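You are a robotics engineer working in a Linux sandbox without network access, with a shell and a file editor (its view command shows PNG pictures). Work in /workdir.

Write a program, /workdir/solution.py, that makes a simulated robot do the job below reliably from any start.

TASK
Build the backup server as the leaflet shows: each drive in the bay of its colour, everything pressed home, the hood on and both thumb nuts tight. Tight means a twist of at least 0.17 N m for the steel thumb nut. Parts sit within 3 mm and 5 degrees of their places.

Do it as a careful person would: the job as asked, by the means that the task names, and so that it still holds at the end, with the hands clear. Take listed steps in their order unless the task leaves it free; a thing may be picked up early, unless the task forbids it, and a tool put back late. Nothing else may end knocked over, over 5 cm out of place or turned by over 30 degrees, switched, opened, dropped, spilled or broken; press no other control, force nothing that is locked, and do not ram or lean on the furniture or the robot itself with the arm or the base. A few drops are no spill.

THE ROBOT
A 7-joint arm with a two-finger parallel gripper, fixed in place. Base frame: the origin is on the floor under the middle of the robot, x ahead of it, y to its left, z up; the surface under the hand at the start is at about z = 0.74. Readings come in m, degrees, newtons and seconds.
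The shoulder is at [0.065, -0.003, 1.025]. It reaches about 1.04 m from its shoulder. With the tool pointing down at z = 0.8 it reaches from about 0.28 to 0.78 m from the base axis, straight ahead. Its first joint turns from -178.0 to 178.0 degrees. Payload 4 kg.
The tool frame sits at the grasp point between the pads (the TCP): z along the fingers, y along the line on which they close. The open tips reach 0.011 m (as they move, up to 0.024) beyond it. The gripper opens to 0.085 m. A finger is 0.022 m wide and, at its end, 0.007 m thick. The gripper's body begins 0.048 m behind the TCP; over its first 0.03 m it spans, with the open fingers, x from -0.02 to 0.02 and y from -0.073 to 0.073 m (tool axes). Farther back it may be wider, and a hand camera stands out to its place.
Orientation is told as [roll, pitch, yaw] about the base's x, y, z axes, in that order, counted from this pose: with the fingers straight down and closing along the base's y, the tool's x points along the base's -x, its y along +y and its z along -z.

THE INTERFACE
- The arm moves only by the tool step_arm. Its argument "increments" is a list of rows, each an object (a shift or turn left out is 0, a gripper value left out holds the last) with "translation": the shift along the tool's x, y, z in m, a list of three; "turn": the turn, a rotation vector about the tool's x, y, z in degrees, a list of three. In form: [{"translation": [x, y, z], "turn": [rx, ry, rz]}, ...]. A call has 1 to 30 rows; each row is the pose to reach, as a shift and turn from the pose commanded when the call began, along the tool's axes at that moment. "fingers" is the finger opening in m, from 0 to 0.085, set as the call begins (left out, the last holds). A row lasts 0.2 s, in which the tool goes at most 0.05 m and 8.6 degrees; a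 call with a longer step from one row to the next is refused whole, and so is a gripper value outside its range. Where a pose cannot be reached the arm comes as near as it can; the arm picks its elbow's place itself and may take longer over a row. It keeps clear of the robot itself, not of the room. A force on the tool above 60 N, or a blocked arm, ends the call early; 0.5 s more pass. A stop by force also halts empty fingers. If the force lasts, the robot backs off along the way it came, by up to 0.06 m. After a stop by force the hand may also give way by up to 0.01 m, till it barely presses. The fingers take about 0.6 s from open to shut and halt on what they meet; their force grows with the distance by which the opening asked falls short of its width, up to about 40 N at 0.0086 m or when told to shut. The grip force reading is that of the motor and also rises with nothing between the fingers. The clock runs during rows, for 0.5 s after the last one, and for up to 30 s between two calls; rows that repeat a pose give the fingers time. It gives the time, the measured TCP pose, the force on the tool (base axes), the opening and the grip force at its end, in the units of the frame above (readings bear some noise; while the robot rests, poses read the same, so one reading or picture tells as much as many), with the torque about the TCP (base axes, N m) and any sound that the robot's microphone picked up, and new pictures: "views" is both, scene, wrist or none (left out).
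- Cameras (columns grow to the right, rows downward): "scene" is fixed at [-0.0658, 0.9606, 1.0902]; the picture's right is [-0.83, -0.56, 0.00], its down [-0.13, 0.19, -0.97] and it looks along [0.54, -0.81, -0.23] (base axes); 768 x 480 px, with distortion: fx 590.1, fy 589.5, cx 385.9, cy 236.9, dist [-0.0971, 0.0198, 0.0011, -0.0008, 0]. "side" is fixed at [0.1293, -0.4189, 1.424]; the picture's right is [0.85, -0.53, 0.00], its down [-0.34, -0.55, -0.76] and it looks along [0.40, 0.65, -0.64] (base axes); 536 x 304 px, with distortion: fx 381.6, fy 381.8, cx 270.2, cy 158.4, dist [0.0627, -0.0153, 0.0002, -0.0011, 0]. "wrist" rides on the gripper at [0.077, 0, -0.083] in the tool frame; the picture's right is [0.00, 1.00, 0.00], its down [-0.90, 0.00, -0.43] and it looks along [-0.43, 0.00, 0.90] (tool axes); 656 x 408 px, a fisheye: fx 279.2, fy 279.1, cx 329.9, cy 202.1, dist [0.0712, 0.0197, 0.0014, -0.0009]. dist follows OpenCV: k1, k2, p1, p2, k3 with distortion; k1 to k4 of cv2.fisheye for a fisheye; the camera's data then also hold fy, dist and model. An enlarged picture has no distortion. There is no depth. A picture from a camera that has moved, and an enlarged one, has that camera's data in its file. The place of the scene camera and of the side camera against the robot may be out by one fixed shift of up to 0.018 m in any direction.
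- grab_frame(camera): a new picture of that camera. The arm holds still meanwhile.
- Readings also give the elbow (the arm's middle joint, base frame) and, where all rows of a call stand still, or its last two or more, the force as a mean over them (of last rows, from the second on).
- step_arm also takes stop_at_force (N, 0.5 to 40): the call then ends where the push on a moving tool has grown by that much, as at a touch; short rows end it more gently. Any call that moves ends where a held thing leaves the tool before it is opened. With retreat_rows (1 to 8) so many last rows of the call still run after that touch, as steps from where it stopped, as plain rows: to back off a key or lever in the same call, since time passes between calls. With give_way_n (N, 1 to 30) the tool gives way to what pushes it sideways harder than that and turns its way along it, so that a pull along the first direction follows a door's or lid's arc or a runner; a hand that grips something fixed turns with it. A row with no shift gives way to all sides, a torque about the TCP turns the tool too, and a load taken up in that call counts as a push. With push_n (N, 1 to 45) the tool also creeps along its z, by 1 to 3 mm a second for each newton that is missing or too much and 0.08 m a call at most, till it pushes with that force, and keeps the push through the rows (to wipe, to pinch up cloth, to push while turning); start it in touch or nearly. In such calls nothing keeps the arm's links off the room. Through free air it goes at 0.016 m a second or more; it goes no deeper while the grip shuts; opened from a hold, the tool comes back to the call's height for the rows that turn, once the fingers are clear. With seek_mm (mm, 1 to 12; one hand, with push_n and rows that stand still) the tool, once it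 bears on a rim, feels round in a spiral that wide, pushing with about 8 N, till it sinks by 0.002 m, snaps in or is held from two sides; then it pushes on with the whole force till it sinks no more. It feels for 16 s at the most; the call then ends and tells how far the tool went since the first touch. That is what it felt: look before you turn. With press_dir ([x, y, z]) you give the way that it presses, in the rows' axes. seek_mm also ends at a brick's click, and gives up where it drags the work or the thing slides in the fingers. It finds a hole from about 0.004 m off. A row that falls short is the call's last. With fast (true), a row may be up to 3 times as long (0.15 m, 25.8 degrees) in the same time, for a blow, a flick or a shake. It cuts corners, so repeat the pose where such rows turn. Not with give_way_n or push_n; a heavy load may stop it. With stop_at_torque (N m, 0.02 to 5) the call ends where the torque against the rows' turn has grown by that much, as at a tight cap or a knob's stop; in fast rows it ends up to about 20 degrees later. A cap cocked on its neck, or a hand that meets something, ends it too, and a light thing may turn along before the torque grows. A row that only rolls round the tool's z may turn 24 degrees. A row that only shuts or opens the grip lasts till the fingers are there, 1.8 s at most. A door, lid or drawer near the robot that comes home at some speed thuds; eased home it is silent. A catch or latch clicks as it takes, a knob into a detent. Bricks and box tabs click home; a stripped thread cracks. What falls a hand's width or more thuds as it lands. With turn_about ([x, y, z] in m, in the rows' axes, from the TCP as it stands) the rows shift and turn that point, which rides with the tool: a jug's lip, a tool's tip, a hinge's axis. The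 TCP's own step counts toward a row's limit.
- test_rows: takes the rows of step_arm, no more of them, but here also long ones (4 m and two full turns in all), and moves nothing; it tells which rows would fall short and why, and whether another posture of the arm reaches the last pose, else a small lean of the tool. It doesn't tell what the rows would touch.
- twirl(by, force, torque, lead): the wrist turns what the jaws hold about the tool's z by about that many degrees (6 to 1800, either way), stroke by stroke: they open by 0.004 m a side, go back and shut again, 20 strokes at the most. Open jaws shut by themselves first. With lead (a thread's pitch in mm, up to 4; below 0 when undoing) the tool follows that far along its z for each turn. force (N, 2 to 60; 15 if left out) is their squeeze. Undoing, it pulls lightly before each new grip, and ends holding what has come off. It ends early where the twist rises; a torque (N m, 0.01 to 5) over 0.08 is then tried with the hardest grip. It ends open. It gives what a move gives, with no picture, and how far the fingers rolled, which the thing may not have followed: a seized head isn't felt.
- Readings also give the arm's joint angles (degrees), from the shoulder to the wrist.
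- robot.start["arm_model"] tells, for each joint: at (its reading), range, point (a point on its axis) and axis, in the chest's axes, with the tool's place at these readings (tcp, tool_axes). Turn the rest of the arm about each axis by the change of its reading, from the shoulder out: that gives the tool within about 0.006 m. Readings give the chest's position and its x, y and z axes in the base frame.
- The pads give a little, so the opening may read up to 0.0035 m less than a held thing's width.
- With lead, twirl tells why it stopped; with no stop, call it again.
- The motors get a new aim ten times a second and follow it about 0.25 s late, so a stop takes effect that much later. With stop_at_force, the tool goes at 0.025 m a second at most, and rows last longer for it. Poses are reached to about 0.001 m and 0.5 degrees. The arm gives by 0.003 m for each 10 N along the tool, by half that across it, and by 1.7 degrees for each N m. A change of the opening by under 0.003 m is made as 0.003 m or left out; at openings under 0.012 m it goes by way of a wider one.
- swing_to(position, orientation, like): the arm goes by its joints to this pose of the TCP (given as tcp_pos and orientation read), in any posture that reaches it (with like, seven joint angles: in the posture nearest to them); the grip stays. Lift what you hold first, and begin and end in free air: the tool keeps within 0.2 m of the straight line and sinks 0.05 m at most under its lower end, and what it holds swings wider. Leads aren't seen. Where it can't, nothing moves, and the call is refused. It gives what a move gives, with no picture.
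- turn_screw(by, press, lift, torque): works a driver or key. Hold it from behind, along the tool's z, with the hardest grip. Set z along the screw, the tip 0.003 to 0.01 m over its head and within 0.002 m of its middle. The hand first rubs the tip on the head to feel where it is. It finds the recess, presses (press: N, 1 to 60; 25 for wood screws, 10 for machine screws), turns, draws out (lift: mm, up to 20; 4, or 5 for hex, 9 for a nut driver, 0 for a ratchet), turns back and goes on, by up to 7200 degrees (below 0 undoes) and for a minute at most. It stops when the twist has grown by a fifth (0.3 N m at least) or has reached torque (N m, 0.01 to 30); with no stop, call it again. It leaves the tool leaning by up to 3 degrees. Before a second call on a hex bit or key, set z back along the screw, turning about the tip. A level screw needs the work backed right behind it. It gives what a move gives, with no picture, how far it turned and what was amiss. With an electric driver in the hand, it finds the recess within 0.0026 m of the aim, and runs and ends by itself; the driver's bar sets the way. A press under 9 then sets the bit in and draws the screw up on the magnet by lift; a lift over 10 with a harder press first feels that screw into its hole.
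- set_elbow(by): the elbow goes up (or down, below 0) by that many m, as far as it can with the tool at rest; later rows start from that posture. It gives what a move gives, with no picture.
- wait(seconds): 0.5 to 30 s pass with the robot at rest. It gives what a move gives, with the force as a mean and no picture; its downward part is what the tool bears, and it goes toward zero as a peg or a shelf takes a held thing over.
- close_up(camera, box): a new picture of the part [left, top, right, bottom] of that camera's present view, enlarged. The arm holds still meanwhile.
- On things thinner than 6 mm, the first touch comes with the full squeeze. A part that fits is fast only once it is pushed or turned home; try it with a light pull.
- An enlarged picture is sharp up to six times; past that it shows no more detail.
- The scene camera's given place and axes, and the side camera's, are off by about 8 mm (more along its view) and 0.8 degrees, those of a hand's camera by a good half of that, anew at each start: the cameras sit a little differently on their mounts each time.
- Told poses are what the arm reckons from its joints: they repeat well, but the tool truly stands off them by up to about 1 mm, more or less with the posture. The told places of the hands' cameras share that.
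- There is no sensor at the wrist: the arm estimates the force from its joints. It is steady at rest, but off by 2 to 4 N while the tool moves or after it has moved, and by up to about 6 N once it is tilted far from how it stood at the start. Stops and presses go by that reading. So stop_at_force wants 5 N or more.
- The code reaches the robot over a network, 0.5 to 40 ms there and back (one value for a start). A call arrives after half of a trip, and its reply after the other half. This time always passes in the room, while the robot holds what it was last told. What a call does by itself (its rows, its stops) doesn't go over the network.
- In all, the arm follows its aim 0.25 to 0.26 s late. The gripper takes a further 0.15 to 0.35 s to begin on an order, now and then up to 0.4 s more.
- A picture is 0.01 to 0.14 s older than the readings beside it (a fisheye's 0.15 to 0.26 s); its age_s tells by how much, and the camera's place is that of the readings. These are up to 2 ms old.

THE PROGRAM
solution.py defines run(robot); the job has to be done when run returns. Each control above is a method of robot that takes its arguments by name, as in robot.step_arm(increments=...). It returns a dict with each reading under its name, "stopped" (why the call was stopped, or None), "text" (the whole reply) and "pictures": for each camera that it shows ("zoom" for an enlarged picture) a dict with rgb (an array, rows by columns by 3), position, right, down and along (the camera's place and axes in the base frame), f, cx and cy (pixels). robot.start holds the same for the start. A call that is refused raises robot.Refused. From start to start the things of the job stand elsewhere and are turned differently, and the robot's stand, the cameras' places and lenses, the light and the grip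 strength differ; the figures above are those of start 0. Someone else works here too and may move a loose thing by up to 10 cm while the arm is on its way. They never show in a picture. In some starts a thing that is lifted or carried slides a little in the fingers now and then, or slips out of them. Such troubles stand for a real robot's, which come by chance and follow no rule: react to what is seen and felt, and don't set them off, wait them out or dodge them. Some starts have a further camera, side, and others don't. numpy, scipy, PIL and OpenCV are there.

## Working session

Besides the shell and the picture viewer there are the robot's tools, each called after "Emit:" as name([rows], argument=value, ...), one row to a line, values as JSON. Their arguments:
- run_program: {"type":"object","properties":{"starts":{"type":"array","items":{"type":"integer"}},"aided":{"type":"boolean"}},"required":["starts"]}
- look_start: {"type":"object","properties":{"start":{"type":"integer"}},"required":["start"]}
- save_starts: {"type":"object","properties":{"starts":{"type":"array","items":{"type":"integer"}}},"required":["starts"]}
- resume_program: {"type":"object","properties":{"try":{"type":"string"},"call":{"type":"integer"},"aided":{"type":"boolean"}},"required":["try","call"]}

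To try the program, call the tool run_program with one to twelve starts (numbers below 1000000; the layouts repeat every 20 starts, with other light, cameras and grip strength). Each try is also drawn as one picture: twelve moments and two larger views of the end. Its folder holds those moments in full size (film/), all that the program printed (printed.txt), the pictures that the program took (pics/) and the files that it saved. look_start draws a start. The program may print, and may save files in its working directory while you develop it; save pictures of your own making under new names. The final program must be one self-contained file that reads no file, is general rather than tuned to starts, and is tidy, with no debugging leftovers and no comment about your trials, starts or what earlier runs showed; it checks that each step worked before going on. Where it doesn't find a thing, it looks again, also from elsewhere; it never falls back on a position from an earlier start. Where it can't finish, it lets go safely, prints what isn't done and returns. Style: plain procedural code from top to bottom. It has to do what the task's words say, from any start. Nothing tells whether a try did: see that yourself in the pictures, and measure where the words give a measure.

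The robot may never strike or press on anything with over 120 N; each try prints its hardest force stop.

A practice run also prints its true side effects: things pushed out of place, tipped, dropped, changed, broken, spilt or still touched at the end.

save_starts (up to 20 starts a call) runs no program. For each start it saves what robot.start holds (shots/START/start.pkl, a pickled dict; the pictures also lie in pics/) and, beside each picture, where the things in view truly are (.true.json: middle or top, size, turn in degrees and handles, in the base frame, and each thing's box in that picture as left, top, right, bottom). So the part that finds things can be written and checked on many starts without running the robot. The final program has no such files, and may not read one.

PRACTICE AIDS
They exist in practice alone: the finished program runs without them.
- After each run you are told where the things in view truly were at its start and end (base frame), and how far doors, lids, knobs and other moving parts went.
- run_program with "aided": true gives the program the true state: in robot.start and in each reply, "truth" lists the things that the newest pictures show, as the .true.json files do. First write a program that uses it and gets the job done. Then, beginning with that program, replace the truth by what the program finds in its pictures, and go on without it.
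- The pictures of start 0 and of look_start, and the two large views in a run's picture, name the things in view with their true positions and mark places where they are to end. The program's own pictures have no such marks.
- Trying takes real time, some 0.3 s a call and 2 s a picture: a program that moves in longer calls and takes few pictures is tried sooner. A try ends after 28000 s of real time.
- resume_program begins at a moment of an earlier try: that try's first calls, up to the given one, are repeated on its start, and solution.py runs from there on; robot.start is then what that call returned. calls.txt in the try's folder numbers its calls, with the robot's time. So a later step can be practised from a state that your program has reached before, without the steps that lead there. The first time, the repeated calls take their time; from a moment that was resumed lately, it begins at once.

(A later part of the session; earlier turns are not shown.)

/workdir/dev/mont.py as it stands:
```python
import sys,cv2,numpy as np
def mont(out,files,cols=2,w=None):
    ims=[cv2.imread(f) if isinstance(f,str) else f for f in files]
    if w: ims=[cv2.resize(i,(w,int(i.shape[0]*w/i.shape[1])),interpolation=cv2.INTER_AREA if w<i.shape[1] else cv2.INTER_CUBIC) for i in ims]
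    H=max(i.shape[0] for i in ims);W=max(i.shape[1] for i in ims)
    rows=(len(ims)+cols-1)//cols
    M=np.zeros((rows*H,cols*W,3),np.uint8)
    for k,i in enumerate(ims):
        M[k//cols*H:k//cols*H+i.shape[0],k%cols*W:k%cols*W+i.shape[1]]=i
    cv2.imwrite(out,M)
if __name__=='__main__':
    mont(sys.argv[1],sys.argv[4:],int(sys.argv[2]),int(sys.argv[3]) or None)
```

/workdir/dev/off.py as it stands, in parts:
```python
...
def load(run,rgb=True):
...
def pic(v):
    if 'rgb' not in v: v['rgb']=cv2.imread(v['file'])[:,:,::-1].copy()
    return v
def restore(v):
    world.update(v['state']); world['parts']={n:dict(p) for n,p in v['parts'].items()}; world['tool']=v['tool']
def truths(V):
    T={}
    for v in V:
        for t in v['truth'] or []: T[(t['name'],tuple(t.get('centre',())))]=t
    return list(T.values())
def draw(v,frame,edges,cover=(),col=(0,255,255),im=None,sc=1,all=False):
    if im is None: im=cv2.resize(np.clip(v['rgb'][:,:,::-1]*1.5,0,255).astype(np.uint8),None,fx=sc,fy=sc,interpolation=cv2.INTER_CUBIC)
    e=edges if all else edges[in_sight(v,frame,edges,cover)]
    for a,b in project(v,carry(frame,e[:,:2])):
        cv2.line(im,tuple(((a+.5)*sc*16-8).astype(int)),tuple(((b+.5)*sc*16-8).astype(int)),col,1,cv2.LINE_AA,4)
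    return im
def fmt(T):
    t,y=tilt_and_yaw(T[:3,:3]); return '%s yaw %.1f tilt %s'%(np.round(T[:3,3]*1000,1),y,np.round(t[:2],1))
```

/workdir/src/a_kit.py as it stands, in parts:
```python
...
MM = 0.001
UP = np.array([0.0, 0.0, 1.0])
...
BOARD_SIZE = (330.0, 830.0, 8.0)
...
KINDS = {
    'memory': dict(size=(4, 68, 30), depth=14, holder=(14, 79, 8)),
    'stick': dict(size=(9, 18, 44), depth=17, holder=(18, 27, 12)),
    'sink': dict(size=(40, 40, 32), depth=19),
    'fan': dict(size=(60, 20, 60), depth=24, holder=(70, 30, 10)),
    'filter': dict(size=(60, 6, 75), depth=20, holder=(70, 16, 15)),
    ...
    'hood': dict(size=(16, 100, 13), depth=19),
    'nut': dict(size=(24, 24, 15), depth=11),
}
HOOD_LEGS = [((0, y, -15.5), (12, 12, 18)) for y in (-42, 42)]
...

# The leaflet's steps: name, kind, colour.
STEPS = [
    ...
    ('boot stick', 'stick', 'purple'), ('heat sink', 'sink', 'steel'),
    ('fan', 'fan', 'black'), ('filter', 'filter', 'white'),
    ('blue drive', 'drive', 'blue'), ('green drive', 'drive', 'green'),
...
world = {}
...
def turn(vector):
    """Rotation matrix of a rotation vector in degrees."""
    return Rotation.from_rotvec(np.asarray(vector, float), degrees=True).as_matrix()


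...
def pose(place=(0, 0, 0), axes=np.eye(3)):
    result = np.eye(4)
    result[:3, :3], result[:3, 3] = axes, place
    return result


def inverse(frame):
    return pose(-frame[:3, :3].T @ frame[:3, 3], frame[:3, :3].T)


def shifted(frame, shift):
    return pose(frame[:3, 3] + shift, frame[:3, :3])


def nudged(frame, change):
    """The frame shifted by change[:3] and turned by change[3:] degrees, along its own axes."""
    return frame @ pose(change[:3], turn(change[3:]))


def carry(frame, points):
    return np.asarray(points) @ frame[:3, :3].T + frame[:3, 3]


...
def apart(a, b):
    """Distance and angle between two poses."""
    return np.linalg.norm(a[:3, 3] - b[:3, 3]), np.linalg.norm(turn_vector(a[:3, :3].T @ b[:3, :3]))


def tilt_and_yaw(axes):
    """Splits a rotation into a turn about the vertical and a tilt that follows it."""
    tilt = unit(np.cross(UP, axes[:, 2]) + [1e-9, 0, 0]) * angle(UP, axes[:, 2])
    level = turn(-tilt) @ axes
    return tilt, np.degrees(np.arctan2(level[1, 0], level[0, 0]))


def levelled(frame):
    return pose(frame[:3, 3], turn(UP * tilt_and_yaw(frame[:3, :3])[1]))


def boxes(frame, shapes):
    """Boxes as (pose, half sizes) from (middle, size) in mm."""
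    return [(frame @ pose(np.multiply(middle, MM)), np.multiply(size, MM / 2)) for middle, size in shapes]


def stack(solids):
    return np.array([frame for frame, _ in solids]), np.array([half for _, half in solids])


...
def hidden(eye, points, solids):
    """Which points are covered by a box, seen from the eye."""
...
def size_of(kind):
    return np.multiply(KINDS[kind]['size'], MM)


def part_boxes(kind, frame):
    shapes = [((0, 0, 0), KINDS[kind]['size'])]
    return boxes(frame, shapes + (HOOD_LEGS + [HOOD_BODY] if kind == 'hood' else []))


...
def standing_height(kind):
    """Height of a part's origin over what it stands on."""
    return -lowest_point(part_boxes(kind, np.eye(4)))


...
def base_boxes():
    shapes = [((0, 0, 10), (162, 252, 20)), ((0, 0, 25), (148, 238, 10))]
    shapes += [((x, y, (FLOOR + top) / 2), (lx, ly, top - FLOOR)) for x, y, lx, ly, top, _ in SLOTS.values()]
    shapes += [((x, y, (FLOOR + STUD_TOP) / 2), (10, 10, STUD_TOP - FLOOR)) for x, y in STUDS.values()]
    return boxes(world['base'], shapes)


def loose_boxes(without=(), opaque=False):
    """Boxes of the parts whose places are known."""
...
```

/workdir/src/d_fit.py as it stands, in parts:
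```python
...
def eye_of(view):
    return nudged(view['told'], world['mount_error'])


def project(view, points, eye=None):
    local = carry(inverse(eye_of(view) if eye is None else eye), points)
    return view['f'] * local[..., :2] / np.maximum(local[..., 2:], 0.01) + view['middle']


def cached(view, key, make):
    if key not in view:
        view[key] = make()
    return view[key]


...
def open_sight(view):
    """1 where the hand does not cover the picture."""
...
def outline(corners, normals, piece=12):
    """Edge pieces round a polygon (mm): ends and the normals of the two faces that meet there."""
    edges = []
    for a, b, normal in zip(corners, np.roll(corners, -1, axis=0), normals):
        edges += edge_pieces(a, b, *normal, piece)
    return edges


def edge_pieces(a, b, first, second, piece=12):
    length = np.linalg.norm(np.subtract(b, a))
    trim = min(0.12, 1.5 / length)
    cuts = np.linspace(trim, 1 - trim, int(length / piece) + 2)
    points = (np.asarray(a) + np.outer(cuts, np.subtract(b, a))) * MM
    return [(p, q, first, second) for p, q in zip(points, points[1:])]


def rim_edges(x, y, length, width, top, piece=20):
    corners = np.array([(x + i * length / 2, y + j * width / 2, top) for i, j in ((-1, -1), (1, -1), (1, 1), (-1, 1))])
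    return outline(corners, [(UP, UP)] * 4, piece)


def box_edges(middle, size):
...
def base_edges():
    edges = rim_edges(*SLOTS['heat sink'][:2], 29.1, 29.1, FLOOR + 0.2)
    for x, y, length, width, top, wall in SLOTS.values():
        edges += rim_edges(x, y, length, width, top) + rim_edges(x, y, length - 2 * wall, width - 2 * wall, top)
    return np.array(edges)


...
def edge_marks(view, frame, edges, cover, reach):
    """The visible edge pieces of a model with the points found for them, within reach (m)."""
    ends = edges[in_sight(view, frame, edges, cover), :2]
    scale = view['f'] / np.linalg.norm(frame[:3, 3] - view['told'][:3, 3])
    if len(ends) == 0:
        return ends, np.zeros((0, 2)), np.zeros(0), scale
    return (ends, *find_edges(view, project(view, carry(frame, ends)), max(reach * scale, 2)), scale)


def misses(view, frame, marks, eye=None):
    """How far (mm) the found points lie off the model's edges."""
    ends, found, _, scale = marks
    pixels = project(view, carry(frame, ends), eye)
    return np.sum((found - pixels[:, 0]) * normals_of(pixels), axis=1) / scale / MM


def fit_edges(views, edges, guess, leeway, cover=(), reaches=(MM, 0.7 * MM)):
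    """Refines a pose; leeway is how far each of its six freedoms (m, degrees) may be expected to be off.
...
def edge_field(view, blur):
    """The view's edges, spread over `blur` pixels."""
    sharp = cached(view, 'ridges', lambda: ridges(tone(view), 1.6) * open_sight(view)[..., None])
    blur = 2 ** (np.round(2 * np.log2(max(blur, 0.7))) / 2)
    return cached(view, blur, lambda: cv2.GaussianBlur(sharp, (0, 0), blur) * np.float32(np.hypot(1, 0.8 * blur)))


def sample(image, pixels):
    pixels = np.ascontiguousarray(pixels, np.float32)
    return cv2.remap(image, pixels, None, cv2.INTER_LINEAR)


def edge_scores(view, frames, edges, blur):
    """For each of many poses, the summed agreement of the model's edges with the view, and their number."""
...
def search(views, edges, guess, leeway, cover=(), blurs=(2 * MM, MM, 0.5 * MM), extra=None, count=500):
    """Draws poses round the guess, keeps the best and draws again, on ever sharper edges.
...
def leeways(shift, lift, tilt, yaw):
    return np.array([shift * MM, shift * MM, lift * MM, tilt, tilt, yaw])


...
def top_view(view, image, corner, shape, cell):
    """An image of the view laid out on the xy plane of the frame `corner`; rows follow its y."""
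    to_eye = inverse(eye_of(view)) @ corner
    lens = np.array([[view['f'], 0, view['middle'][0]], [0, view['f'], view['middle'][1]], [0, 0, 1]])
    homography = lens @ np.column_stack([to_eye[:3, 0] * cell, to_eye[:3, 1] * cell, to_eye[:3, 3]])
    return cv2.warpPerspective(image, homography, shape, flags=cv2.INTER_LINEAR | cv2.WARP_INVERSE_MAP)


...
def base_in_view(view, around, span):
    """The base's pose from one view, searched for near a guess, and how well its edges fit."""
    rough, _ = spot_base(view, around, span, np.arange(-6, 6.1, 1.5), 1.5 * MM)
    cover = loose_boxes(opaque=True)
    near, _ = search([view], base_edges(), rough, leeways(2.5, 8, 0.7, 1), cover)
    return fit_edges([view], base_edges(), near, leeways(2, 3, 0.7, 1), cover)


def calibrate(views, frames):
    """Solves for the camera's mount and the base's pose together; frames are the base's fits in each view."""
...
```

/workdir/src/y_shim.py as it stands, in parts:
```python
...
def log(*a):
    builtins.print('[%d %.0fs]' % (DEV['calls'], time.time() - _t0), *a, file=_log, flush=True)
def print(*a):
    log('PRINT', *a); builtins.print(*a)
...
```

```bash
cd /workdir; cat >> dev/off.py <<'EOF'
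NAMES={'cooling fan':'fan','dust filter':'filter','clear server hood':'hood','memory module':'memory','heat sink':'sink','boot stick':'stick','steel thumb nut':'nut'}
def kind_of(t): return 'drive' if 'disk drive' in t['name'] else NAMES.get(t['name'])
def tpose(t):
    k=kind_of(t); c=np.array(t['centre'],float)
    if k=='hood': c[2]+=0.0705
    return pose(c,turn(UP*(t['yaw']+90)))
EOF
cat > dev/t5.py <<'EOF'
exec(open('/workdir/dev/off.py').read())
import collections
S=collections.defaultdict(list)
for run in sorted(glob.glob('runs/017*')):
    V=load(run); restore(V[14]); T=[t for t in truths(V[7:14]) if kind_of(t)]
    B=[]
    for v in V[7:14]:
        g=np.stack(np.meshgrid(np.linspace(-.15,.15,20),np.linspace(-.4,.4,50),[0]),-1).reshape(1,-1,3)
        px=project(v,carry(world['board'],g)); ok=sample(open_sight(v),px)[0]>.99
        B.append(np.median(sample(v['rgb'],px)[0][ok],axis=0))
    print(run,np.array(B).astype(int).tolist())
    board=np.median(B,axis=0)
    cover=[b for t in T for b in part_boxes(kind_of(t),tpose(t))[:3]]
    for v in V[7:14]:
        for t in T:
            k=kind_of(t); s=size_of(k)/2
            g=np.stack(np.meshgrid(np.linspace(-.6,.6,5)*s[0],np.linspace(-.6,.6,5)*s[1],[s[2]+.001]),-1).reshape(1,-1,3)
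            if k=='memory': g[...,0]*=.3
            P=carry(tpose(t),g); px=project(v,P); ok=(sample(open_sight(v),px)[0]>.99)&~hidden(eye_of(v)[:3,3],P[0],cover)
            if ok.sum()>15:
                c=np.log((np.median(sample(v['rgb'],px)[0][ok],axis=0)+4)/(board+4))
                S[t['name']].append([c[0]-c[1],c[2]-c[1],c.mean()])
        for nm,p in (('table',(0.2,-.33,-.008)),('table',(-.19,0.1,-.008)),('pcb',(0.0,0.0,0.03)),('holder',(-.06,-.2+.0135,.01))):
            px=project(v,carry(world['board'],[[p]]))
            if sample(open_sight(v),px)[0,0]>.99:
                c=np.log((sample(cv2.blur(v['rgb'],(3,3)),px)[0,0]+4.)/(board+4)); S[nm].append([c[0]-c[1],c[2]-c[1],c.mean()])
        g=np.stack(np.meshgrid(np.linspace(-.15,-.1,3),np.linspace(-.4,.4,10),[0]),-1).reshape(1,-1,3)
        px=project(v,carry(world['board'],g)); ok=sample(open_sight(v),px)[0]>.99
        for c in np.log((sample(cv2.blur(v['rgb'],(3,3)),px)[0][ok]+4.)/(board+4)): S['board'].append([c[0]-c[1],c[2]-c[1],c.mean()])
for k,a in S.items():
    print('%-20s'%k,len(a),*[np.round(np.percentile(np.array(a)[:,i],[5,50,95]),2) for i in range(3)])
EOF
python3 dev/t5.py
```

```text
runs/017_start23 [[56, 71, 85], [56, 68, 78], [57, 71, 84], [56, 69, 79], [50, 59, 62], [53, 64, 68], [52, 61, 67]]
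runs/017_start24 [[45, 56, 70], [50, 62, 77], [50, 65, 81], [50, 62, 76], [46, 56, 61], [44, 54, 63], [50, 61, 73]]
runs/017_start25 [[43, 51, 56], [51, 61, 67], [52, 63, 71], [46, 53, 57], [49, 55, 55], [47, 53, 52], [46, 52, 57]]
runs/017_start26 [[43, 53, 65], [53, 64, 76], [51, 64, 79], [50, 61, 74], [52, 62, 71], [55, 64, 72], [48, 57, 67]]
runs/017_start29 [[49, 61, 76], [51, 61, 74], [48, 60, 73], [52, 64, 78], [46, 56, 61], [50, 59, 65], [50, 60, 72]]
runs/017_start30 [[45, 55, 66], [40, 47, 57], [45, 55, 64], [40, 48, 55], [45, 52, 59], [44, 52, 53], [49, 55, 63]]
runs/017_start31 [[58, 66, 76], [51, 58, 65], [51, 58, 64], [60, 68, 74], [60, 65, 68], [57, 63, 63], [52, 56, 64]]
runs/017_start34 [[50, 60, 70], [52, 63, 72], [51, 63, 74], [49, 61, 68], [57, 66, 70], [51, 61, 63], [56, 66, 73]]
runs/017_start36 [[50, 61, 72], [53, 64, 75], [54, 67, 80], [51, 60, 70], [48, 58, 63], [57, 68, 74], [50, 59, 68]]
runs/017_start37 [[57, 66, 76], [56, 66, 76], [61, 73, 84], [58, 67, 75], [57, 67, 68], [68, 79, 81], [60, 67, 71]]
clear server hood    28 [0.13 0.17 0.22] [-0.18 -0.14 -0.08] [-0.82 -0.53 -0.37]
memory module        61 [-0.37 -0.24 -0.07] [-0.43 -0.34 -0.26] [-0.55 -0.19  0.04]
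board                826 [-0.06 -0.03  0.15] [-0.12  0.04  0.1 ] [-0.3  0.2  0.4]
heat sink            26 [0.12 0.15 0.2 ] [-0.16 -0.13 -0.09] [-0.05  0.33  0.78]
cooling fan          28 [0.14 0.17 0.22] [-0.19 -0.14 -0.08] [-0.58 -0.39 -0.14]
steel thumb nut      52 [0.13 0.18 0.25] [-0.24 -0.16 -0.09] [0.26 0.75 1.29]
table                44 [0.29 0.33 0.36] [-0.48 -0.45 -0.37] [0.5  0.61 0.75]
pcb                  30 [-0.48 -0.33 -0.27] [-0.57 -0.43 -0.37] [-0.78 -0.31 -0.1 ]
red disk drive       38 [1.14 1.23 1.34] [-0.32 -0.26 -0.2 ] [-0.12  0.02  0.18]
green disk drive     30 [-0.58 -0.5  -0.46] [-0.76 -0.72 -0.66] [-0.12  0.1   0.24]
holder               40 [0.23 0.32 0.37] [-0.51 -0.42 -0.16] [-0.41 -0.04  0.48]
dust filter          20 [0.18 0.21 0.25] [-0.24 -0.21 -0.14] [0.48 0.69 0.9 ]
boot stick           30 [0.4  0.53 0.56] [0.31 0.45 0.52] [-0.07  0.14  0.31]
yellow disk drive    30 [0.32 0.34 0.36] [-1.4  -1.21 -1.13] [0.29 0.43 0.55]
blue disk drive      30 [-0.3  -0.23 -0.1 ] [0.32 0.42 0.47] [-0.06  0.14  0.29]
orange disk drive    20 [0.76 0.77 0.79] [-1.01 -0.93 -0.87] [0.11 0.22 0.4 ]
```

```bash
cd /workdir && python3 - <<'EOF'
s=open('src/d_fit.py').read()
s=s.replace("scale = view['f'] / np.linalg.norm(frame[:3, 3] - view['told'][:3, 3])","scale = view['f'] / carry(inverse(view['told']), frame[:3, 3])[2]")
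open('src/d_fit.py','w').write(s)
s=open('src/a_kit.py').read()
s=s.replace("""    'nut': dict(size=(24, 24, 15), depth=11),
""","""    'nut': dict(size=(24, 24, 15), depth=10),
    'fan holder': dict(size=(70, 30, 10)),
""")
s=s.replace("# The leaflet's steps:","""# Colours against the board's: logarithms of red / green, blue / green and brightness.
SHADES = [('board', -0.03, 0.05, 0.2), ('board', -0.03, 0.03, -0.5), ('wood', 0.33, -0.45, 0.5), ('wood', 0.36, -0.47, -0.3),
          ('black', 0.17, -0.14, -0.65), ('black', 0.12, -0.1, -1.4), ('steel', 0.18, -0.17, 0.5), ('steel', 0.17, -0.15, 1.2),
          ('dark green', -0.25, -0.35, -0.3), ('green', -0.5, -0.72, 0.0), ('red', 1.23, -0.26, -0.1),
          ('orange', 0.77, -0.93, 0.1), ('yellow', 0.34, -1.2, 0.3), ('blue', -0.23, 0.42, 0.0), ('purple', 0.53, 0.45, 0.0),
          ('other', -0.8, -0.15, -0.2), ('other', 0.7, -0.5, -0.2)]

# The leaflet's steps:""")
s=s.replace("('filter', 'filter', 'white')","('filter', 'filter', 'steel')")
open('src/a_kit.py','w').write(s)
EOF
cat > src/e_parts.py <<'EOF'


# ---------------------------------------------------------------- finding the parts

def ring(radius, height, count=12):
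    angles = np.arange(count) * 2 * np.pi / count
    return np.column_stack([radius * np.cos(angles), radius * np.sin(angles), np.full(count, height)])


def nut_edges():
    """A twelve-sided head with a hole, on a collar."""
    sides = ring(1, 0) @ turn(UP * 15).T
    edges = []
    for radius, height, face in ((12, 7.5, UP), (12, -3.5, -UP), (6.7, -7.5, -UP)):
        edges += outline(ring(radius, height), [(face, side) for side in sides])
    for height, face in ((7.5, UP), (-7.5, -UP)):
        edges += outline(ring(3.2, height, 8), [(face, face)] * 8)
    for corner, left, right in zip(ring(12, 0), np.roll(sides, 1, axis=0), sides):
        edges += edge_pieces(corner + UP * 7.5, corner - UP * 3.5, left, right)
    return edges


def model_of(kind):
    """A part's edges, and spots on it that bear its colour."""
    size = np.array(KINDS[kind]['size'], float)
    edges = box_edges(np.zeros(3), size)
    spots = np.array(box_edges(np.zeros(3), np.maximum(size - 4, 0.5)))[:, :2].mean(1)
    if kind == 'nut':
        edges, spots = nut_edges(), ring(7.5, 7.5) * MM
    elif kind == 'sink':
        for y in np.linspace(-19.2, 19.2, 9):
            for side in (-0.8, 0.8):
                edges += edge_pieces((-20, y + side, 16), (20, y + side, 16), UP, UP, 21) if abs(y + side) < 19.9 else []
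        spots = np.array([(x, y, 16) for x in (-17, 0, 17) for y in np.linspace(-19.2, 19.2, 9)]) * MM
    elif kind == 'fan holder':
        edges = rim_edges(0, 0, 70, 30, 5, 12) + rim_edges(0, 0, 64, 24, 5, 12)
        spots = np.array(rim_edges(0, 0, 67, 27, 5, 8))[:, :2].mean(1)
    return np.array(edges), spots


def board_colour(views):
    grid = np.stack(np.meshgrid(np.linspace(-0.15, 0.15, 20), np.linspace(-0.4, 0.4, 50), [0]), -1).reshape(1, -1, 3)
    colours = []
    for view in views:
        pixels = project(view, carry(world['board'], grid))
        colours += list(sample(view['rgb'], pixels)[sample(open_sight(view), pixels) > 0.99])
    return np.median(colours, axis=0)


def likeness(view, colour):
    """From 0 to 1, how much each pixel is of that colour and of no other."""
    def shares():
        ratio = np.log((cv2.GaussianBlur(view['rgb'].astype(np.float32), (0, 0), 0.8) + 4) / (world['board_colour'] + 4))
        shade = np.dstack([ratio[..., 0] - ratio[..., 1], ratio[..., 2] - ratio[..., 1], 0.25 * ratio.mean(2)]).astype(np.float32)
        gaps = np.array([((shade - np.float32([r, b, 0.25 * light])) ** 2).sum(2) for _, r, b, light in SHADES])
        weights = np.exp((gaps.min(0) - gaps) / 0.02)
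        return (255 * weights / weights.sum(0)).astype(np.uint8)

    def make():
        chosen = cached(view, 'shares', shares)[[name == colour for name, *_ in SHADES]]
        return chosen.sum(0, dtype=np.float32) / 255 * open_sight(view)
    return cached(view, colour, make)


def colour_scores(views, frames, spots, colour, cover):
    """For each of many poses, the share of the part's spots at which the views show its colour."""
    total, number = np.zeros((2, len(frames)))
    for view in views:
        shown = spots[~hidden(eye_of(view)[:3, 3], carry(frames[0], spots), cover)]
        if len(shown):
            pixels = project(view, shown @ frames[:, :3, :3].transpose(0, 2, 1) + frames[:, None, :3, 3])
            total += sample(likeness(view, colour), pixels).sum(1)
            number += sample(open_sight(view), pixels).sum(1)
    return total / (number + 0.2 * len(spots))


def showing(views, point):
    """The views that have the point in them."""
    return [view for view in views if sample(open_sight(view), project(view, point)[None, None])[0, 0] > 0.5]


def known_boxes(without=()):
    """What may cover a part from sight."""
    return base_boxes() + world['holders'] + loose_boxes(without, opaque=True)


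def ground_under(point):
    """Height of the board or of the table at that place."""
    on_board = (np.abs(carry(inverse(world['board']), point)[..., :2]) < np.multiply(BOARD_SIZE[:2], MM / 2)).all(-1)
    return world['board'][2, 3] - BOARD_SIZE[2] * MM * ~on_board


def blobs(views, colour, height, width, cover, count, clutter=False):
    """Places at that height over the board where the views agree on a patch of the colour.

    With clutter, on a patch of edges instead. What known things cover does not count."""
    cell, shape = 0.002, (290, 560)
    corner = world['board'] @ pose((-0.29, -0.52, height))
    coarse = np.stack(np.meshgrid(np.arange(0.5, shape[0], 2), np.arange(0.5, shape[1], 2), [0]), -1).reshape(-1, 3) * cell
    total, number = np.zeros((2, shape[1], shape[0]), np.float32)
    for view in views:
        covered = np.concatenate([hidden(eye_of(view)[:3, 3], eye_of(view)[:3, 3] + 1.6 * (carry(corner, rows) - eye_of(view)[:3, 3]), cover)
                                  for rows in np.array_split(coarse, 20)])
        free = cv2.erode(cv2.resize(1 - covered.reshape(shape[1] // 2, -1).astype(np.float32), shape), np.ones((3, 3)))
        free *= top_view(view, open_sight(view), corner, shape, cell)
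        if clutter:
            bends = cv2.GaussianBlur(np.linalg.norm(edge_field(view, 1), axis=2), (0, 0), 5)
            image = bends - np.linalg.norm(cv2.GaussianBlur(edge_field(view, 1), (0, 0), 5), axis=2)
        else:
            image = cv2.blur(likeness(view, colour), (3, 3))
        total += np.sqrt(np.maximum(top_view(view, image, corner, shape, cell), 0)) * free
        number += free
    evidence = cv2.GaussianBlur((total / (number + 0.5)) ** 3, (0, 0), width / cell / 3)
    evidence = evidence - cv2.GaussianBlur(evidence, (0, 0), width / cell / 1.5)
    rows, columns = np.nonzero((evidence == cv2.dilate(evidence, np.ones((9, 9)))) & (evidence > 0.1 * evidence.max()))
    best = np.argsort(-evidence[rows, columns])[:count]
    return [carry(corner, (columns[k] * cell, rows[k] * cell, 0)) for k in best]


def best_distinct(frames, scores, count):
    chosen = []
    for k in np.argsort(-scores)[:200]:
        if len(chosen) < count and all(d > 4 * MM or a > 20 for d, a in (apart(frames[k], other) for other in chosen)):
            chosen.append(frames[k])
    return chosen


def guesses(kind, place, span, upright):
    """Poses to try near a place: standing on the ground, or else lying and leaning in any way."""
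    chance = np.random.default_rng(1)
    count = 6000 if upright else 20000
    frames = np.tile(np.eye(4), (count, 1, 1))
    axes = turn(np.outer(chance.uniform(0, 360, count), UP))
    lift = np.zeros(count)
    if not upright:
        faces = turn([(0, 0, 0), (90, 0, 0), (-90, 0, 0), (0, 90, 0), (0, -90, 0), (180, 0, 0)])
        leaning = chance.random(count) < 0.6
        axes = turn(chance.normal(size=(count, 3)) * np.outer(leaning, [25, 25, 0])) @ axes @ faces[chance.integers(0, 6, count)]
        lift = leaning * chance.exponential(0.004 if kind == 'nut' else 0.012, count)
    frames[:, :3, :3] = axes
    frames[:, :3, 3] = place + chance.normal(size=(count, 3)) * span
    rests = standing_height(kind) if upright else np.abs(axes[:, 2]) @ size_of(kind) / 2
    if kind == 'nut':
        rests = np.max(-axes[:, 2] @ np.concatenate([ring(12, 7.5), ring(12, -3.5), ring(6.7, -7.5)]).T, axis=1) * MM
    frames[:, 2, 3] = ground_under(frames[:, :3, 3]) + rests + lift
    return frames


def match(views, kind, colour, frames, leeway, cover, count=2, blurs=(2 * MM, MM)):
    """The best pose that the search reaches from the best few of these frames, and its score."""
    edges, spots = model_of(kind)

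    def coloured(trial, _=None):
        return 0.4 * colour_scores(views, trial, spots, colour, cover)
    starts = list(frames)
    if len(frames) > count:
        scores = np.concatenate([coloured(some) + np.divide(*sum(np.array(edge_scores(view, some, edges, 1.2 * blurs[0])) for view in views) + [[0], [3]])
                                 for some in np.array_split(frames, len(frames) // 2000 + 1)])
        starts = best_distinct(frames, scores, count)
    return max((search(views, edges, start, leeway, cover, blurs, coloured, 200) for start in starts), key=lambda fit: fit[1])


def hunt(views, kind, colour, upright, without=()):
    """Likely poses of a part in views of the whole board, with their scores, the best first."""
    size, cover = size_of(kind), known_boxes(without)
    width = max(size[:2]) if upright else np.median(size)
    heights = [standing_height(kind) + size[2] / 2] if upright else [min(size) * 0.7, np.median(size) * 0.7]
    places = []
    for height in heights[:1 if kind == 'nut' else 2]:
        places += blobs(views, colour, height, width, cover, 8, clutter=colour == 'steel' and not upright)
    found = []
    for place in places:
        near = showing(views, place)
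        if len(near) >= 2:
            leeway = leeways(2, 1, 0.5, 4) if upright else np.array([3 * MM] * 3 + [8] * 3)
            found.append(match(near, kind, colour, guesses(kind, place, 0.003 + width / 8, upright), leeway, cover, 2 if upright else 4))
    found.sort(key=lambda fit: -fit[1])
    return [fit for k, fit in enumerate(found) if all(apart(fit[0], other)[0] > 0.012 for other, _ in found[:k])]
EOF
cat > dev/t6.py <<'EOF'
exec(open('/workdir/dev/off.py').read())
for run in sorted(glob.glob(sys.argv[1])):
    V=load(run,False); restore(V[14]); T=[t for t in truths(V[7:14]) if kind_of(t)]; S=[pic(v) for v in V[7:14]]
    world['board_colour']=board_colour(S); out=[]; t0=time.time()
    for name in ['red drive','orange drive','yellow drive','green drive','blue drive','boot stick','far memory','near memory','hood','filter','heat sink','fan','near nut','far nut']:
        p=world['parts'][name]; F=hunt(S,p['kind'],p['colour'],True)
        if not F: out.append(name+' NONE'); continue
        f,s=F[0]; t=min([t for t in T if kind_of(t)==p['kind']],key=lambda t:apart(tpose(t),f)[0])
        d=apart(tpose(t),f)[0]*1e3; dy=(tilt_and_yaw(f[:3,:3])[1]-t['yaw'])%180-90 if p['kind']!='nut' else 0
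        out.append('%s %.2f/%.2f'%(name[:6],s,F[1][1] if len(F)>1 else 0)+('' if d<3 and abs(dy)<3 else ' [ERR %.0f %.0f]'%(d,dy)))
        if d<10:
            p['pose']=f
            if 'holder' in KINDS[p['kind']] and p['kind']!='fan':
                h=KINDS[p['kind']]['holder']; world['holders']=world['holders']+boxes(shifted(levelled(f),-UP*standing_height(p['kind'])),[((0,0,h[2]/2),h)])
        if name=='fan':
            F=hunt(S,'fan holder','wood',True); out.append('holder %.2f %s'%(F[0][1],np.round(carry(inverse(world['base']),F[0][0][:3,3])*1e3)))
    print(run,round(time.time()-t0),' | '.join(out),flush=True)
EOF
export OMP_NUM_THREADS=1; (python3 dev/t6.py 'runs/017_start2*' > v/o1.txt 2>&1 &) ; python3 dev/t6.py 'runs/017_start3*'; sleep 20; cat v/o1.txt
```

```text
runs/017_start30 23 red dr 0.72/0.00 | orange 1.00/0.00 | yellow 0.77/0.44 | green  0.74/0.00 | blue d 0.77/0.00 | boot s 0.72/0.00 | far me 0.85/0.74 | near m 0.74/0.56 | hood 0.95/0.34 | filter NONE | heat s 0.91/0.48 | fan 0.80/0.32 | holder 0.65 [-240. -292.   -3.] | near n 0.76/0.45 | far nu 0.59/0.45 [ERR 4 0]
runs/017_start31 23 red dr 0.75/0.00 | orange 0.94/0.00 | yellow 0.80/0.47 | green  0.79/0.00 | blue d 0.88/0.00 | boot s 0.79/0.00 | far me 0.83/0.73 | near m 0.73/0.56 | hood 0.95/0.52 | filter NONE | heat s 0.83/0.55 | fan 0.86/0.34 | holder 0.80 [133. -82.  -3.] | near n 0.74/0.47 | far nu 0.47/0.45 [ERR 321 0]
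runs/017_start34 23 red dr 0.77/0.00 [ERR 3 0] | orange 0.82/0.00 | yellow 0.83/0.51 | green  0.85/0.00 [ERR 4 -1] | blue d 0.91/0.00 [ERR 4 0] | boot s 0.78/0.00 | far me 0.90/0.66 | near m 0.75/0.66 | hood 0.95/0.56 | filter NONE | heat s 0.86/0.55 | fan 0.80/0.42 | holder 0.66 [-236. -154.   -4.] | near n 0.83/0.81 | far nu 0.81/0.48
runs/017_start36 24 red dr 0.71/0.00 | orange 0.99/0.00 | yellow 0.89/0.50 | green  0.84/0.00 [ERR 4 -1] | blue d 0.88/0.00 | boot s 0.76/0.00 | far me 0.90/0.71 | near m 0.85/0.71 [ERR 3 -1] | hood 0.83/0.50 | filter NONE | heat s 0.85/0.53 | fan 0.87/0.46 [ERR 3 -0] | holder 0.77 [-236. -155.   -4.] | near n 0.82/0.49 [ERR 3 0] | far nu 0.49/0.48 [ERR 320 0]
runs/017_start37 24 red dr 0.69/0.00 [ERR 3 0] | orange 0.85/0.00 | yellow 0.76/0.49 | green  0.81/0.00 | blue d 0.80/0.00 | boot s 0.74/0.00 | far me 0.90/0.69 | near m 0.80/0.69 [ERR 4 -1] | hood 0.92/0.53 | filter NONE | heat s 0.79/0.48 [ERR 3 -1] | fan 0.80/0.32 | holder 0.61 [ 153. -207.   -3.] | near n 0.76/0.46 [ERR 4 0] | far nu 0.46/0.45 [ERR 368 0]
runs/017_start23 24 red dr 0.75/0.00 [ERR 4 -0] | orange 0.92/0.00 [ERR 3 -1] | yellow 0.80/0.50 [ERR 3 0] | green  0.82/0.00 [ERR 4 -0] | blue d 0.83/0.00 [ERR 3 -0] | boot s 0.75/0.00 | far me 0.89/0.79 [ERR 4 0] | near m 0.79/0.60 | hood 0.88/0.50 [ERR 4 -0] | filter NONE | heat s 0.84/0.53 | fan 0.94/0.44 [ERR 4 1] | holder 0.71 [133. -84.  -3.] | near n 0.84/0.73 [ERR 4 0] | far nu 0.73/0.48 [ERR 4 0]
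runs/017_start24 23 red dr 0.75/0.00 | orange 0.96/0.00 | yellow 0.82/0.47 | green  0.80/0.00 | blue d 0.87/0.00 | boot s 0.70/0.00 | far me 0.88/0.58 | near m 0.79/0.58 | hood 0.89/0.33 | filter NONE | heat s 0.89/0.49 | fan 0.85/0.37 | holder 0.68 [131.  82.  -4.] | near n 0.79/0.78 | far nu 0.78/0.47
runs/017_start25 24 red dr 0.70/0.00 | orange 0.90/0.00 | yellow 0.85/0.51 | green  0.83/0.00 | blue d 0.86/0.00 | boot s 0.79/0.00 [ERR 2 -3] | far me 0.88/0.72 | near m 0.74/0.58 [ERR 3 -0] | hood 0.88/0.47 | filter NONE | heat s 0.86/0.52 | fan 0.88/0.42 | holder 0.66 [-235. -149.   -4.] | near n 0.79/0.46 [ERR 3 0] | far nu 0.61/0.46 [ERR 6 0]
runs/017_start26 23 red dr 0.77/0.00 | orange 0.98/0.00 | yellow 0.92/0.47 | green  0.86/0.00 | blue d 0.91/0.00 | boot s 0.80/0.00 [ERR 2 -3] | far me 0.85/0.83 | near m 0.82/0.70 | hood 0.99/0.00 | filter NONE | heat s 0.87/0.48 | fan 0.91/0.46 | holder 0.64 [-238. -292.   -3.] | near n 0.81/0.70 | far nu 0.70/0.49 [ERR 4 0]
runs/017_start29 25 red dr 0.84/0.00 [ERR 4 -0] | orange 0.97/0.00 [ERR 3 -0] | yellow 0.82/0.52 [ERR 3 0] | green  0.84/0.00 [ERR 4 0] | blue d 0.88/0.00 [ERR 4 -0] | boot s 0.76/0.00 | far me 0.91/0.87 | near m 0.87/0.73 | hood 0.91/0.00 [ERR 3 0] | filter NONE | heat s 0.93/0.53 | fan 0.93/0.45 | holder 0.64 [131. -83.  -3.] | near n 0.84/0.81 | far nu 0.81/0.48 [ERR 4 0]
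```

```bash
cd /workdir && sed -i "s/world\['parts'\]={n:dict(p) for n,p in v\['parts'\].items()}/world['parts']={n:dict(v['parts'][n],colour=c) for n,k,c in STEPS}/" dev/off.py; cat > dev/t7.py <<'EOF'
exec(open('/workdir/dev/off.py').read())
for run in sorted(glob.glob(sys.argv[1])):
    V=load(run,False); restore(V[14]); b=world['base']; e0=world['mount_error'].copy()
    C=[pic(v) for v in V[:7]+V[9:12]]
    F=[base_in_view(v,b,0.01) for v in C]
    print(run,np.round([q for f,q in F],2),np.round(e0*[1e3,1e3,1e3,1,1,1],2),fmt(b))
    for idx in (range(0,7),range(0,10)):
        w=calibrate([C[i] for i in idx],[F[i][0] for i in idx]); print('     ',np.round(world['mount_error']*[1e3,1e3,1e3,1,1,1],2),fmt(world['base']),round(w*1e3,2))
    print('   ',[np.round((fit_edges([v],base_edges(),f,leeways(3,3,.05,.5))[0][:3,3]-world['base'][:3,3])*1e3,1).tolist() for v,(f,q) in zip(C,F)])
EOF
python3 dev/t7.py 'runs/017_start2[349]'
```

```text
runs/017_start23 [0.28 0.87 0.82 0.82 0.82 0.79 0.8  0.48 0.44 0.61] [  4.69  -3.26 -14.01  -0.23  -0.13   0.14] [559.5 230.7 748.7] yaw -0.1 tilt [-0.   0.1]
      [  4.48  -3.2  -13.7   -0.19  -0.04  -0.02] [559.6 230.7 748.5] yaw 0.1 tilt [-0.   0.1] 0.43
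      [ 4.37e+00 -2.98e+00 -1.37e+01 -1.40e-01  1.00e-02  0.00e+00] [559.5 230.8 748.4] yaw 0.0 tilt [-0.1  0.1] 1.68
    [[-0.2, -1.1, 3.5], [0.4, -0.3, 0.4], [0.2, -0.7, -0.0], [0.5, 0.0, 0.3], [-0.3, 0.0, -0.5], [-0.1, -0.2, -0.0], [-0.2, -0.0, -0.3], [0.3, 0.3, -0.7], [0.9, -1.0, -1.5], [-0.4, 2.2, -1.0]]
runs/017_start24 [0.35 0.85 0.78 0.84 0.81 0.77 0.77 0.56 0.42 0.57] [ 4.23 -0.02 -1.86  0.25 -0.41  0.07] [559.9 280.  748. ] yaw -0.0 tilt [-0.   0.1]
      [ 3.68  0.25 -1.39  0.35 -0.29  0.07] [559.9 280.  747.7] yaw 0.0 tilt [-0.1  0.1] 0.54
      [ 3.72  0.13 -0.86  0.35 -0.27 -0.02] [560.1 280.  747.2] yaw 0.1 tilt [-0.1  0.1] 1.6
    [[-0.7, -0.2, 2.6], [-0.3, -0.3, -0.3], [0.2, 0.3, 0.2], [-0.2, -0.1, -0.0], [0.0, -0.1, -0.4], [-0.0, 0.2, -0.4], [-0.1, 0.1, -0.2], [0.7, -1.6, 0.0], [0.9, -0.6, -1.5], [0.5, 2.1, -1.4]]
runs/017_start29 [0.29 0.8  0.79 0.85 0.81 0.81 0.79 0.44 0.35 0.43] [ 1.24 -0.15 -8.47 -0.06 -0.9   0.45] [710.1 279.6 748.7] yaw 0.1 tilt [-0.2  0. ]
      [ 1.94  0.19 -8.47  0.01 -1.04  0.36] [710.  279.6 748.7] yaw 0.2 tilt [-0.1  0. ] 0.65
      [ 1.78  0.13 -8.31  0.01 -0.98  0.36] [710.1 279.7 748.4] yaw 0.2 tilt [-0.1 -0. ] 1.7
    [[-0.8, -1.0, -0.7], [-0.4, 0.1, 0.8], [0.1, -0.4, -0.4], [-0.1, -0.0, 0.3], [0.2, 0.2, -0.0], [0.2, -0.5, -0.2], [-0.1, -0.1, 0.0], [0.8, 1.3, -1.1], [0.3, -0.6, -0.5], [-0.4, 1.6, 0.6]]
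```

```bash
cd /workdir && cat > dev/t8.py <<'EOF'
exec(open('/workdir/dev/off.py').read())
run=sys.argv[1]
V=load(run,False); restore(V[14]); T=[t for t in truths(V[7:14]) if kind_of(t)]; S=[pic(v) for v in V[7:14]]
ims=[]
for v in S[1:5:3]:
    im=draw(v,world['base'],base_edges(),sc=2)
    for t in T: draw(v,tpose(t),model_of(kind_of(t))[0],im=im,sc=2,col=(255,0,255))
    ims.append(im[100:1000,0:1312]); print(v['f'],v['middle'])
mont('v/a.png',ims,1)
EOF
python3 dev/t8.py runs/017_start23; cat runs/017_start23/pics/024_zoom.json
```

```text
460.0 [327.6 328. ]
463.5 [330.1 328. ]cat: runs/017_start23/pics/024_zoom.json: No such file or directory
```

View /workdir/v/a.png

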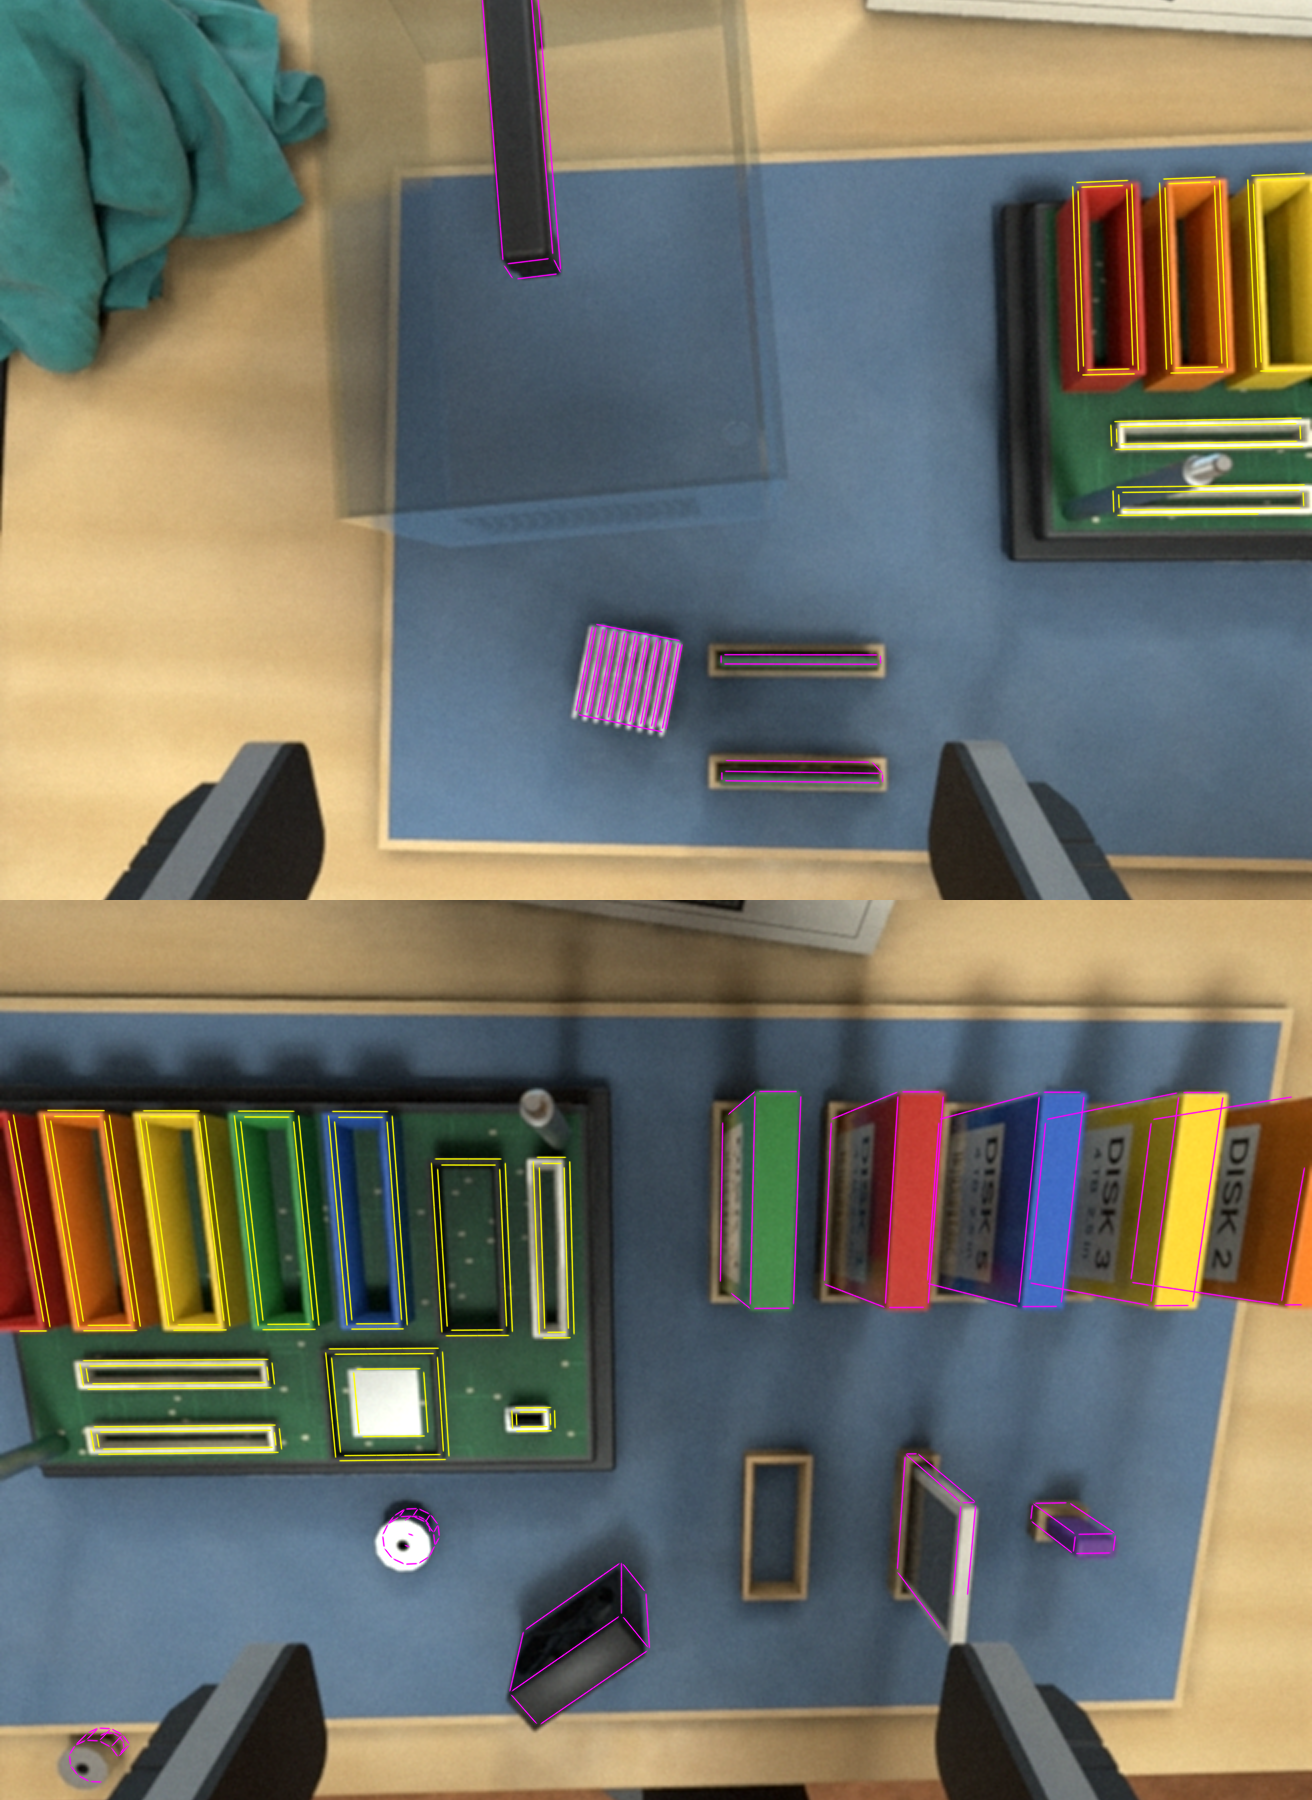

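```bash
cd /workdir && cat > dev/t7.py <<'EOF'
exec(open('/workdir/dev/off.py').read())
np.set_printoptions(suppress=True,linewidth=200)
L=np.zeros(4)
def project(view, points, eye=None):
    local = carry(inverse(eye_of(view) if eye is None else eye), points)
    u=local[..., :2] / np.maximum(local[..., 2:], 0.01)
    return view['f'] * (u*(1+L[0]+L[1]*(u*u).sum(-1,keepdims=True))+L[2:]) + view['middle']
for run in sorted(glob.glob(sys.argv[1])):
    L[:]=0
    V=load(run,False); restore(V[14]); b=world['base']; e0=world['mount_error'].copy()
    C=[pic(v) for v in V[:7]+V[9:12]]
    F=[base_in_view(v,b,0.01)[0] for v in C]; edges=base_edges()
    for it in range(3):
        marks=[edge_marks(v,f,edges,(),1.2*MM) for v,f in zip(C,F)]
        lee=np.concatenate([leeways(6,8,.6,.6),leeways(20,10,.15,5),[.03,.05,.01,.01],np.full(30,.3*MM)])
        def res(t):
            c=t*lee; L[:]=c[12:16]
            e=np.concatenate([misses(v,shifted(nudged(b,c[6:12]),w),m,nudged(v['told'],c[:6]))*m[2] for v,m,w in zip(C,marks,c[16:].reshape(-1,3))])/.3
            return np.r_[np.sign(e)*np.sqrt(2*np.sqrt(1+e*e)-2),2*t]
        s=least_squares(res,np.zeros(len(lee)),method='lm'); c=s.x*lee; L[:]=c[12:16]
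        world['mount_error']=c[:6]; B=nudged(b,c[6:12]); FQ=[fit_edges([v],edges,B,leeways(1,1,.1,.2)) for v in C]; F=[f for f,q in FQ]
    print(run,np.round(c[:6]*[1e3,1e3,1e3,1,1,1],2),np.round(L,4),fmt(B),np.round(np.abs(c[16:]).max()*1e3,2),np.round([q for f,q in FQ],2))
EOF
(python3 dev/t7.py 'runs/017_start2*' > v/o1.txt &); python3 dev/t7.py 'runs/017_start3*'; sleep 3; cat v/o1.txt
```

```text
runs/017_start30 [ 1.34 -1.28  0.88 -0.71 -0.76  0.45] [-0.0098 -0.0066 -0.0005 -0.0034] [660.7 130.9 747.5] yaw -0.2 tilt [-0.1  0.1] 0.37 [0.34 0.89 0.79 0.82 0.85 0.76 0.8  0.6  0.6  0.77]
runs/017_start31 [ 2.46  0.37 -3.63  0.05 -0.46  0.06] [-0.0147 -0.0023  0.0028 -0.007 ] [659.6 130.3 747.2] yaw 0.0 tilt [-0.   0.2] 0.64 [0.44 0.89 0.82 0.83 0.82 0.78 0.82 0.59 0.59 0.62]
runs/017_start34 [ 1.94  0.9  -3.6   0.28  0.59  0.19] [-0.0112 -0.0021 -0.0007 -0.0044] [659.9 229.6 748.3] yaw 0.0 tilt [-0.2  0.1] 0.88 [0.32 0.85 0.76 0.83 0.82 0.79 0.79 0.45 0.38 0.45]
runs/017_start36 [ 0.13  3.49  2.6  -0.28  0.04 -0.16] [-0.009  -0.0037 -0.0003 -0.0025] [509.1 330.3 748.1] yaw 0.0 tilt [-0.   0.2] 0.68 [0.32 0.87 0.79 0.82 0.81 0.77 0.82 0.53 0.52 0.54]
runs/017_start37 [ 2.73  6.99 -3.86  0.48 -0.13 -0.34] [-0.0109 -0.002  -0.0017 -0.0039] [559.1 280.3 748. ] yaw 0.2 tilt [-0.   0.2] 1.04 [0.32 0.88 0.81 0.82 0.84 0.79 0.81 0.57 0.62 0.59]
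runs/017_start23 [  4.68  -3.4  -10.83  -0.02  -0.09   0.09] [-0.0106 -0.0023  0.0002 -0.0042] [559.5 230.7 748.9] yaw -0.0 tilt [0.  0.1] 0.48 [0.35 0.88 0.81 0.81 0.83 0.79 0.78 0.48 0.45 0.54]
runs/017_start24 [ 4.22 -0.3   0.63  0.32 -0.38 -0.03] [-0.0076 -0.0028 -0.     -0.0017] [559.9 280.  747.7] yaw 0.1 tilt [-0.1  0.1] 0.63 [0.32 0.85 0.77 0.83 0.81 0.78 0.77 0.47 0.43 0.49]
runs/017_start25 [ 1.61 -0.01 -4.93 -0.04  0.2  -0.32] [-0.0096 -0.0012 -0.     -0.0062] [559.9 331.2 747.3] yaw 0.2 tilt [0.1 0.1] 0.66 [0.32 0.88 0.84 0.82 0.84 0.77 0.76 0.58 0.56 0.59]
runs/017_start26 [ 1.84 -1.54  5.21  0.47 -0.47 -0.05] [-0.007  -0.0036  0.0007  0.0012] [609.8 230.8 747.1] yaw -0.0 tilt [0.  0.1] 0.67 [0.32 0.8  0.79 0.83 0.81 0.78 0.79 0.49 0.36 0.48]
runs/017_start29 [ 1.21 -0.2  -5.44 -0.02 -0.87  0.46] [-0.0112 -0.0045  0.0006 -0.0013] [710.  279.6 749. ] yaw 0.1 tilt [-0.2  0. ] 0.77 [0.3  0.8  0.78 0.85 0.81 0.81 0.79 0.46 0.32 0.46]
```

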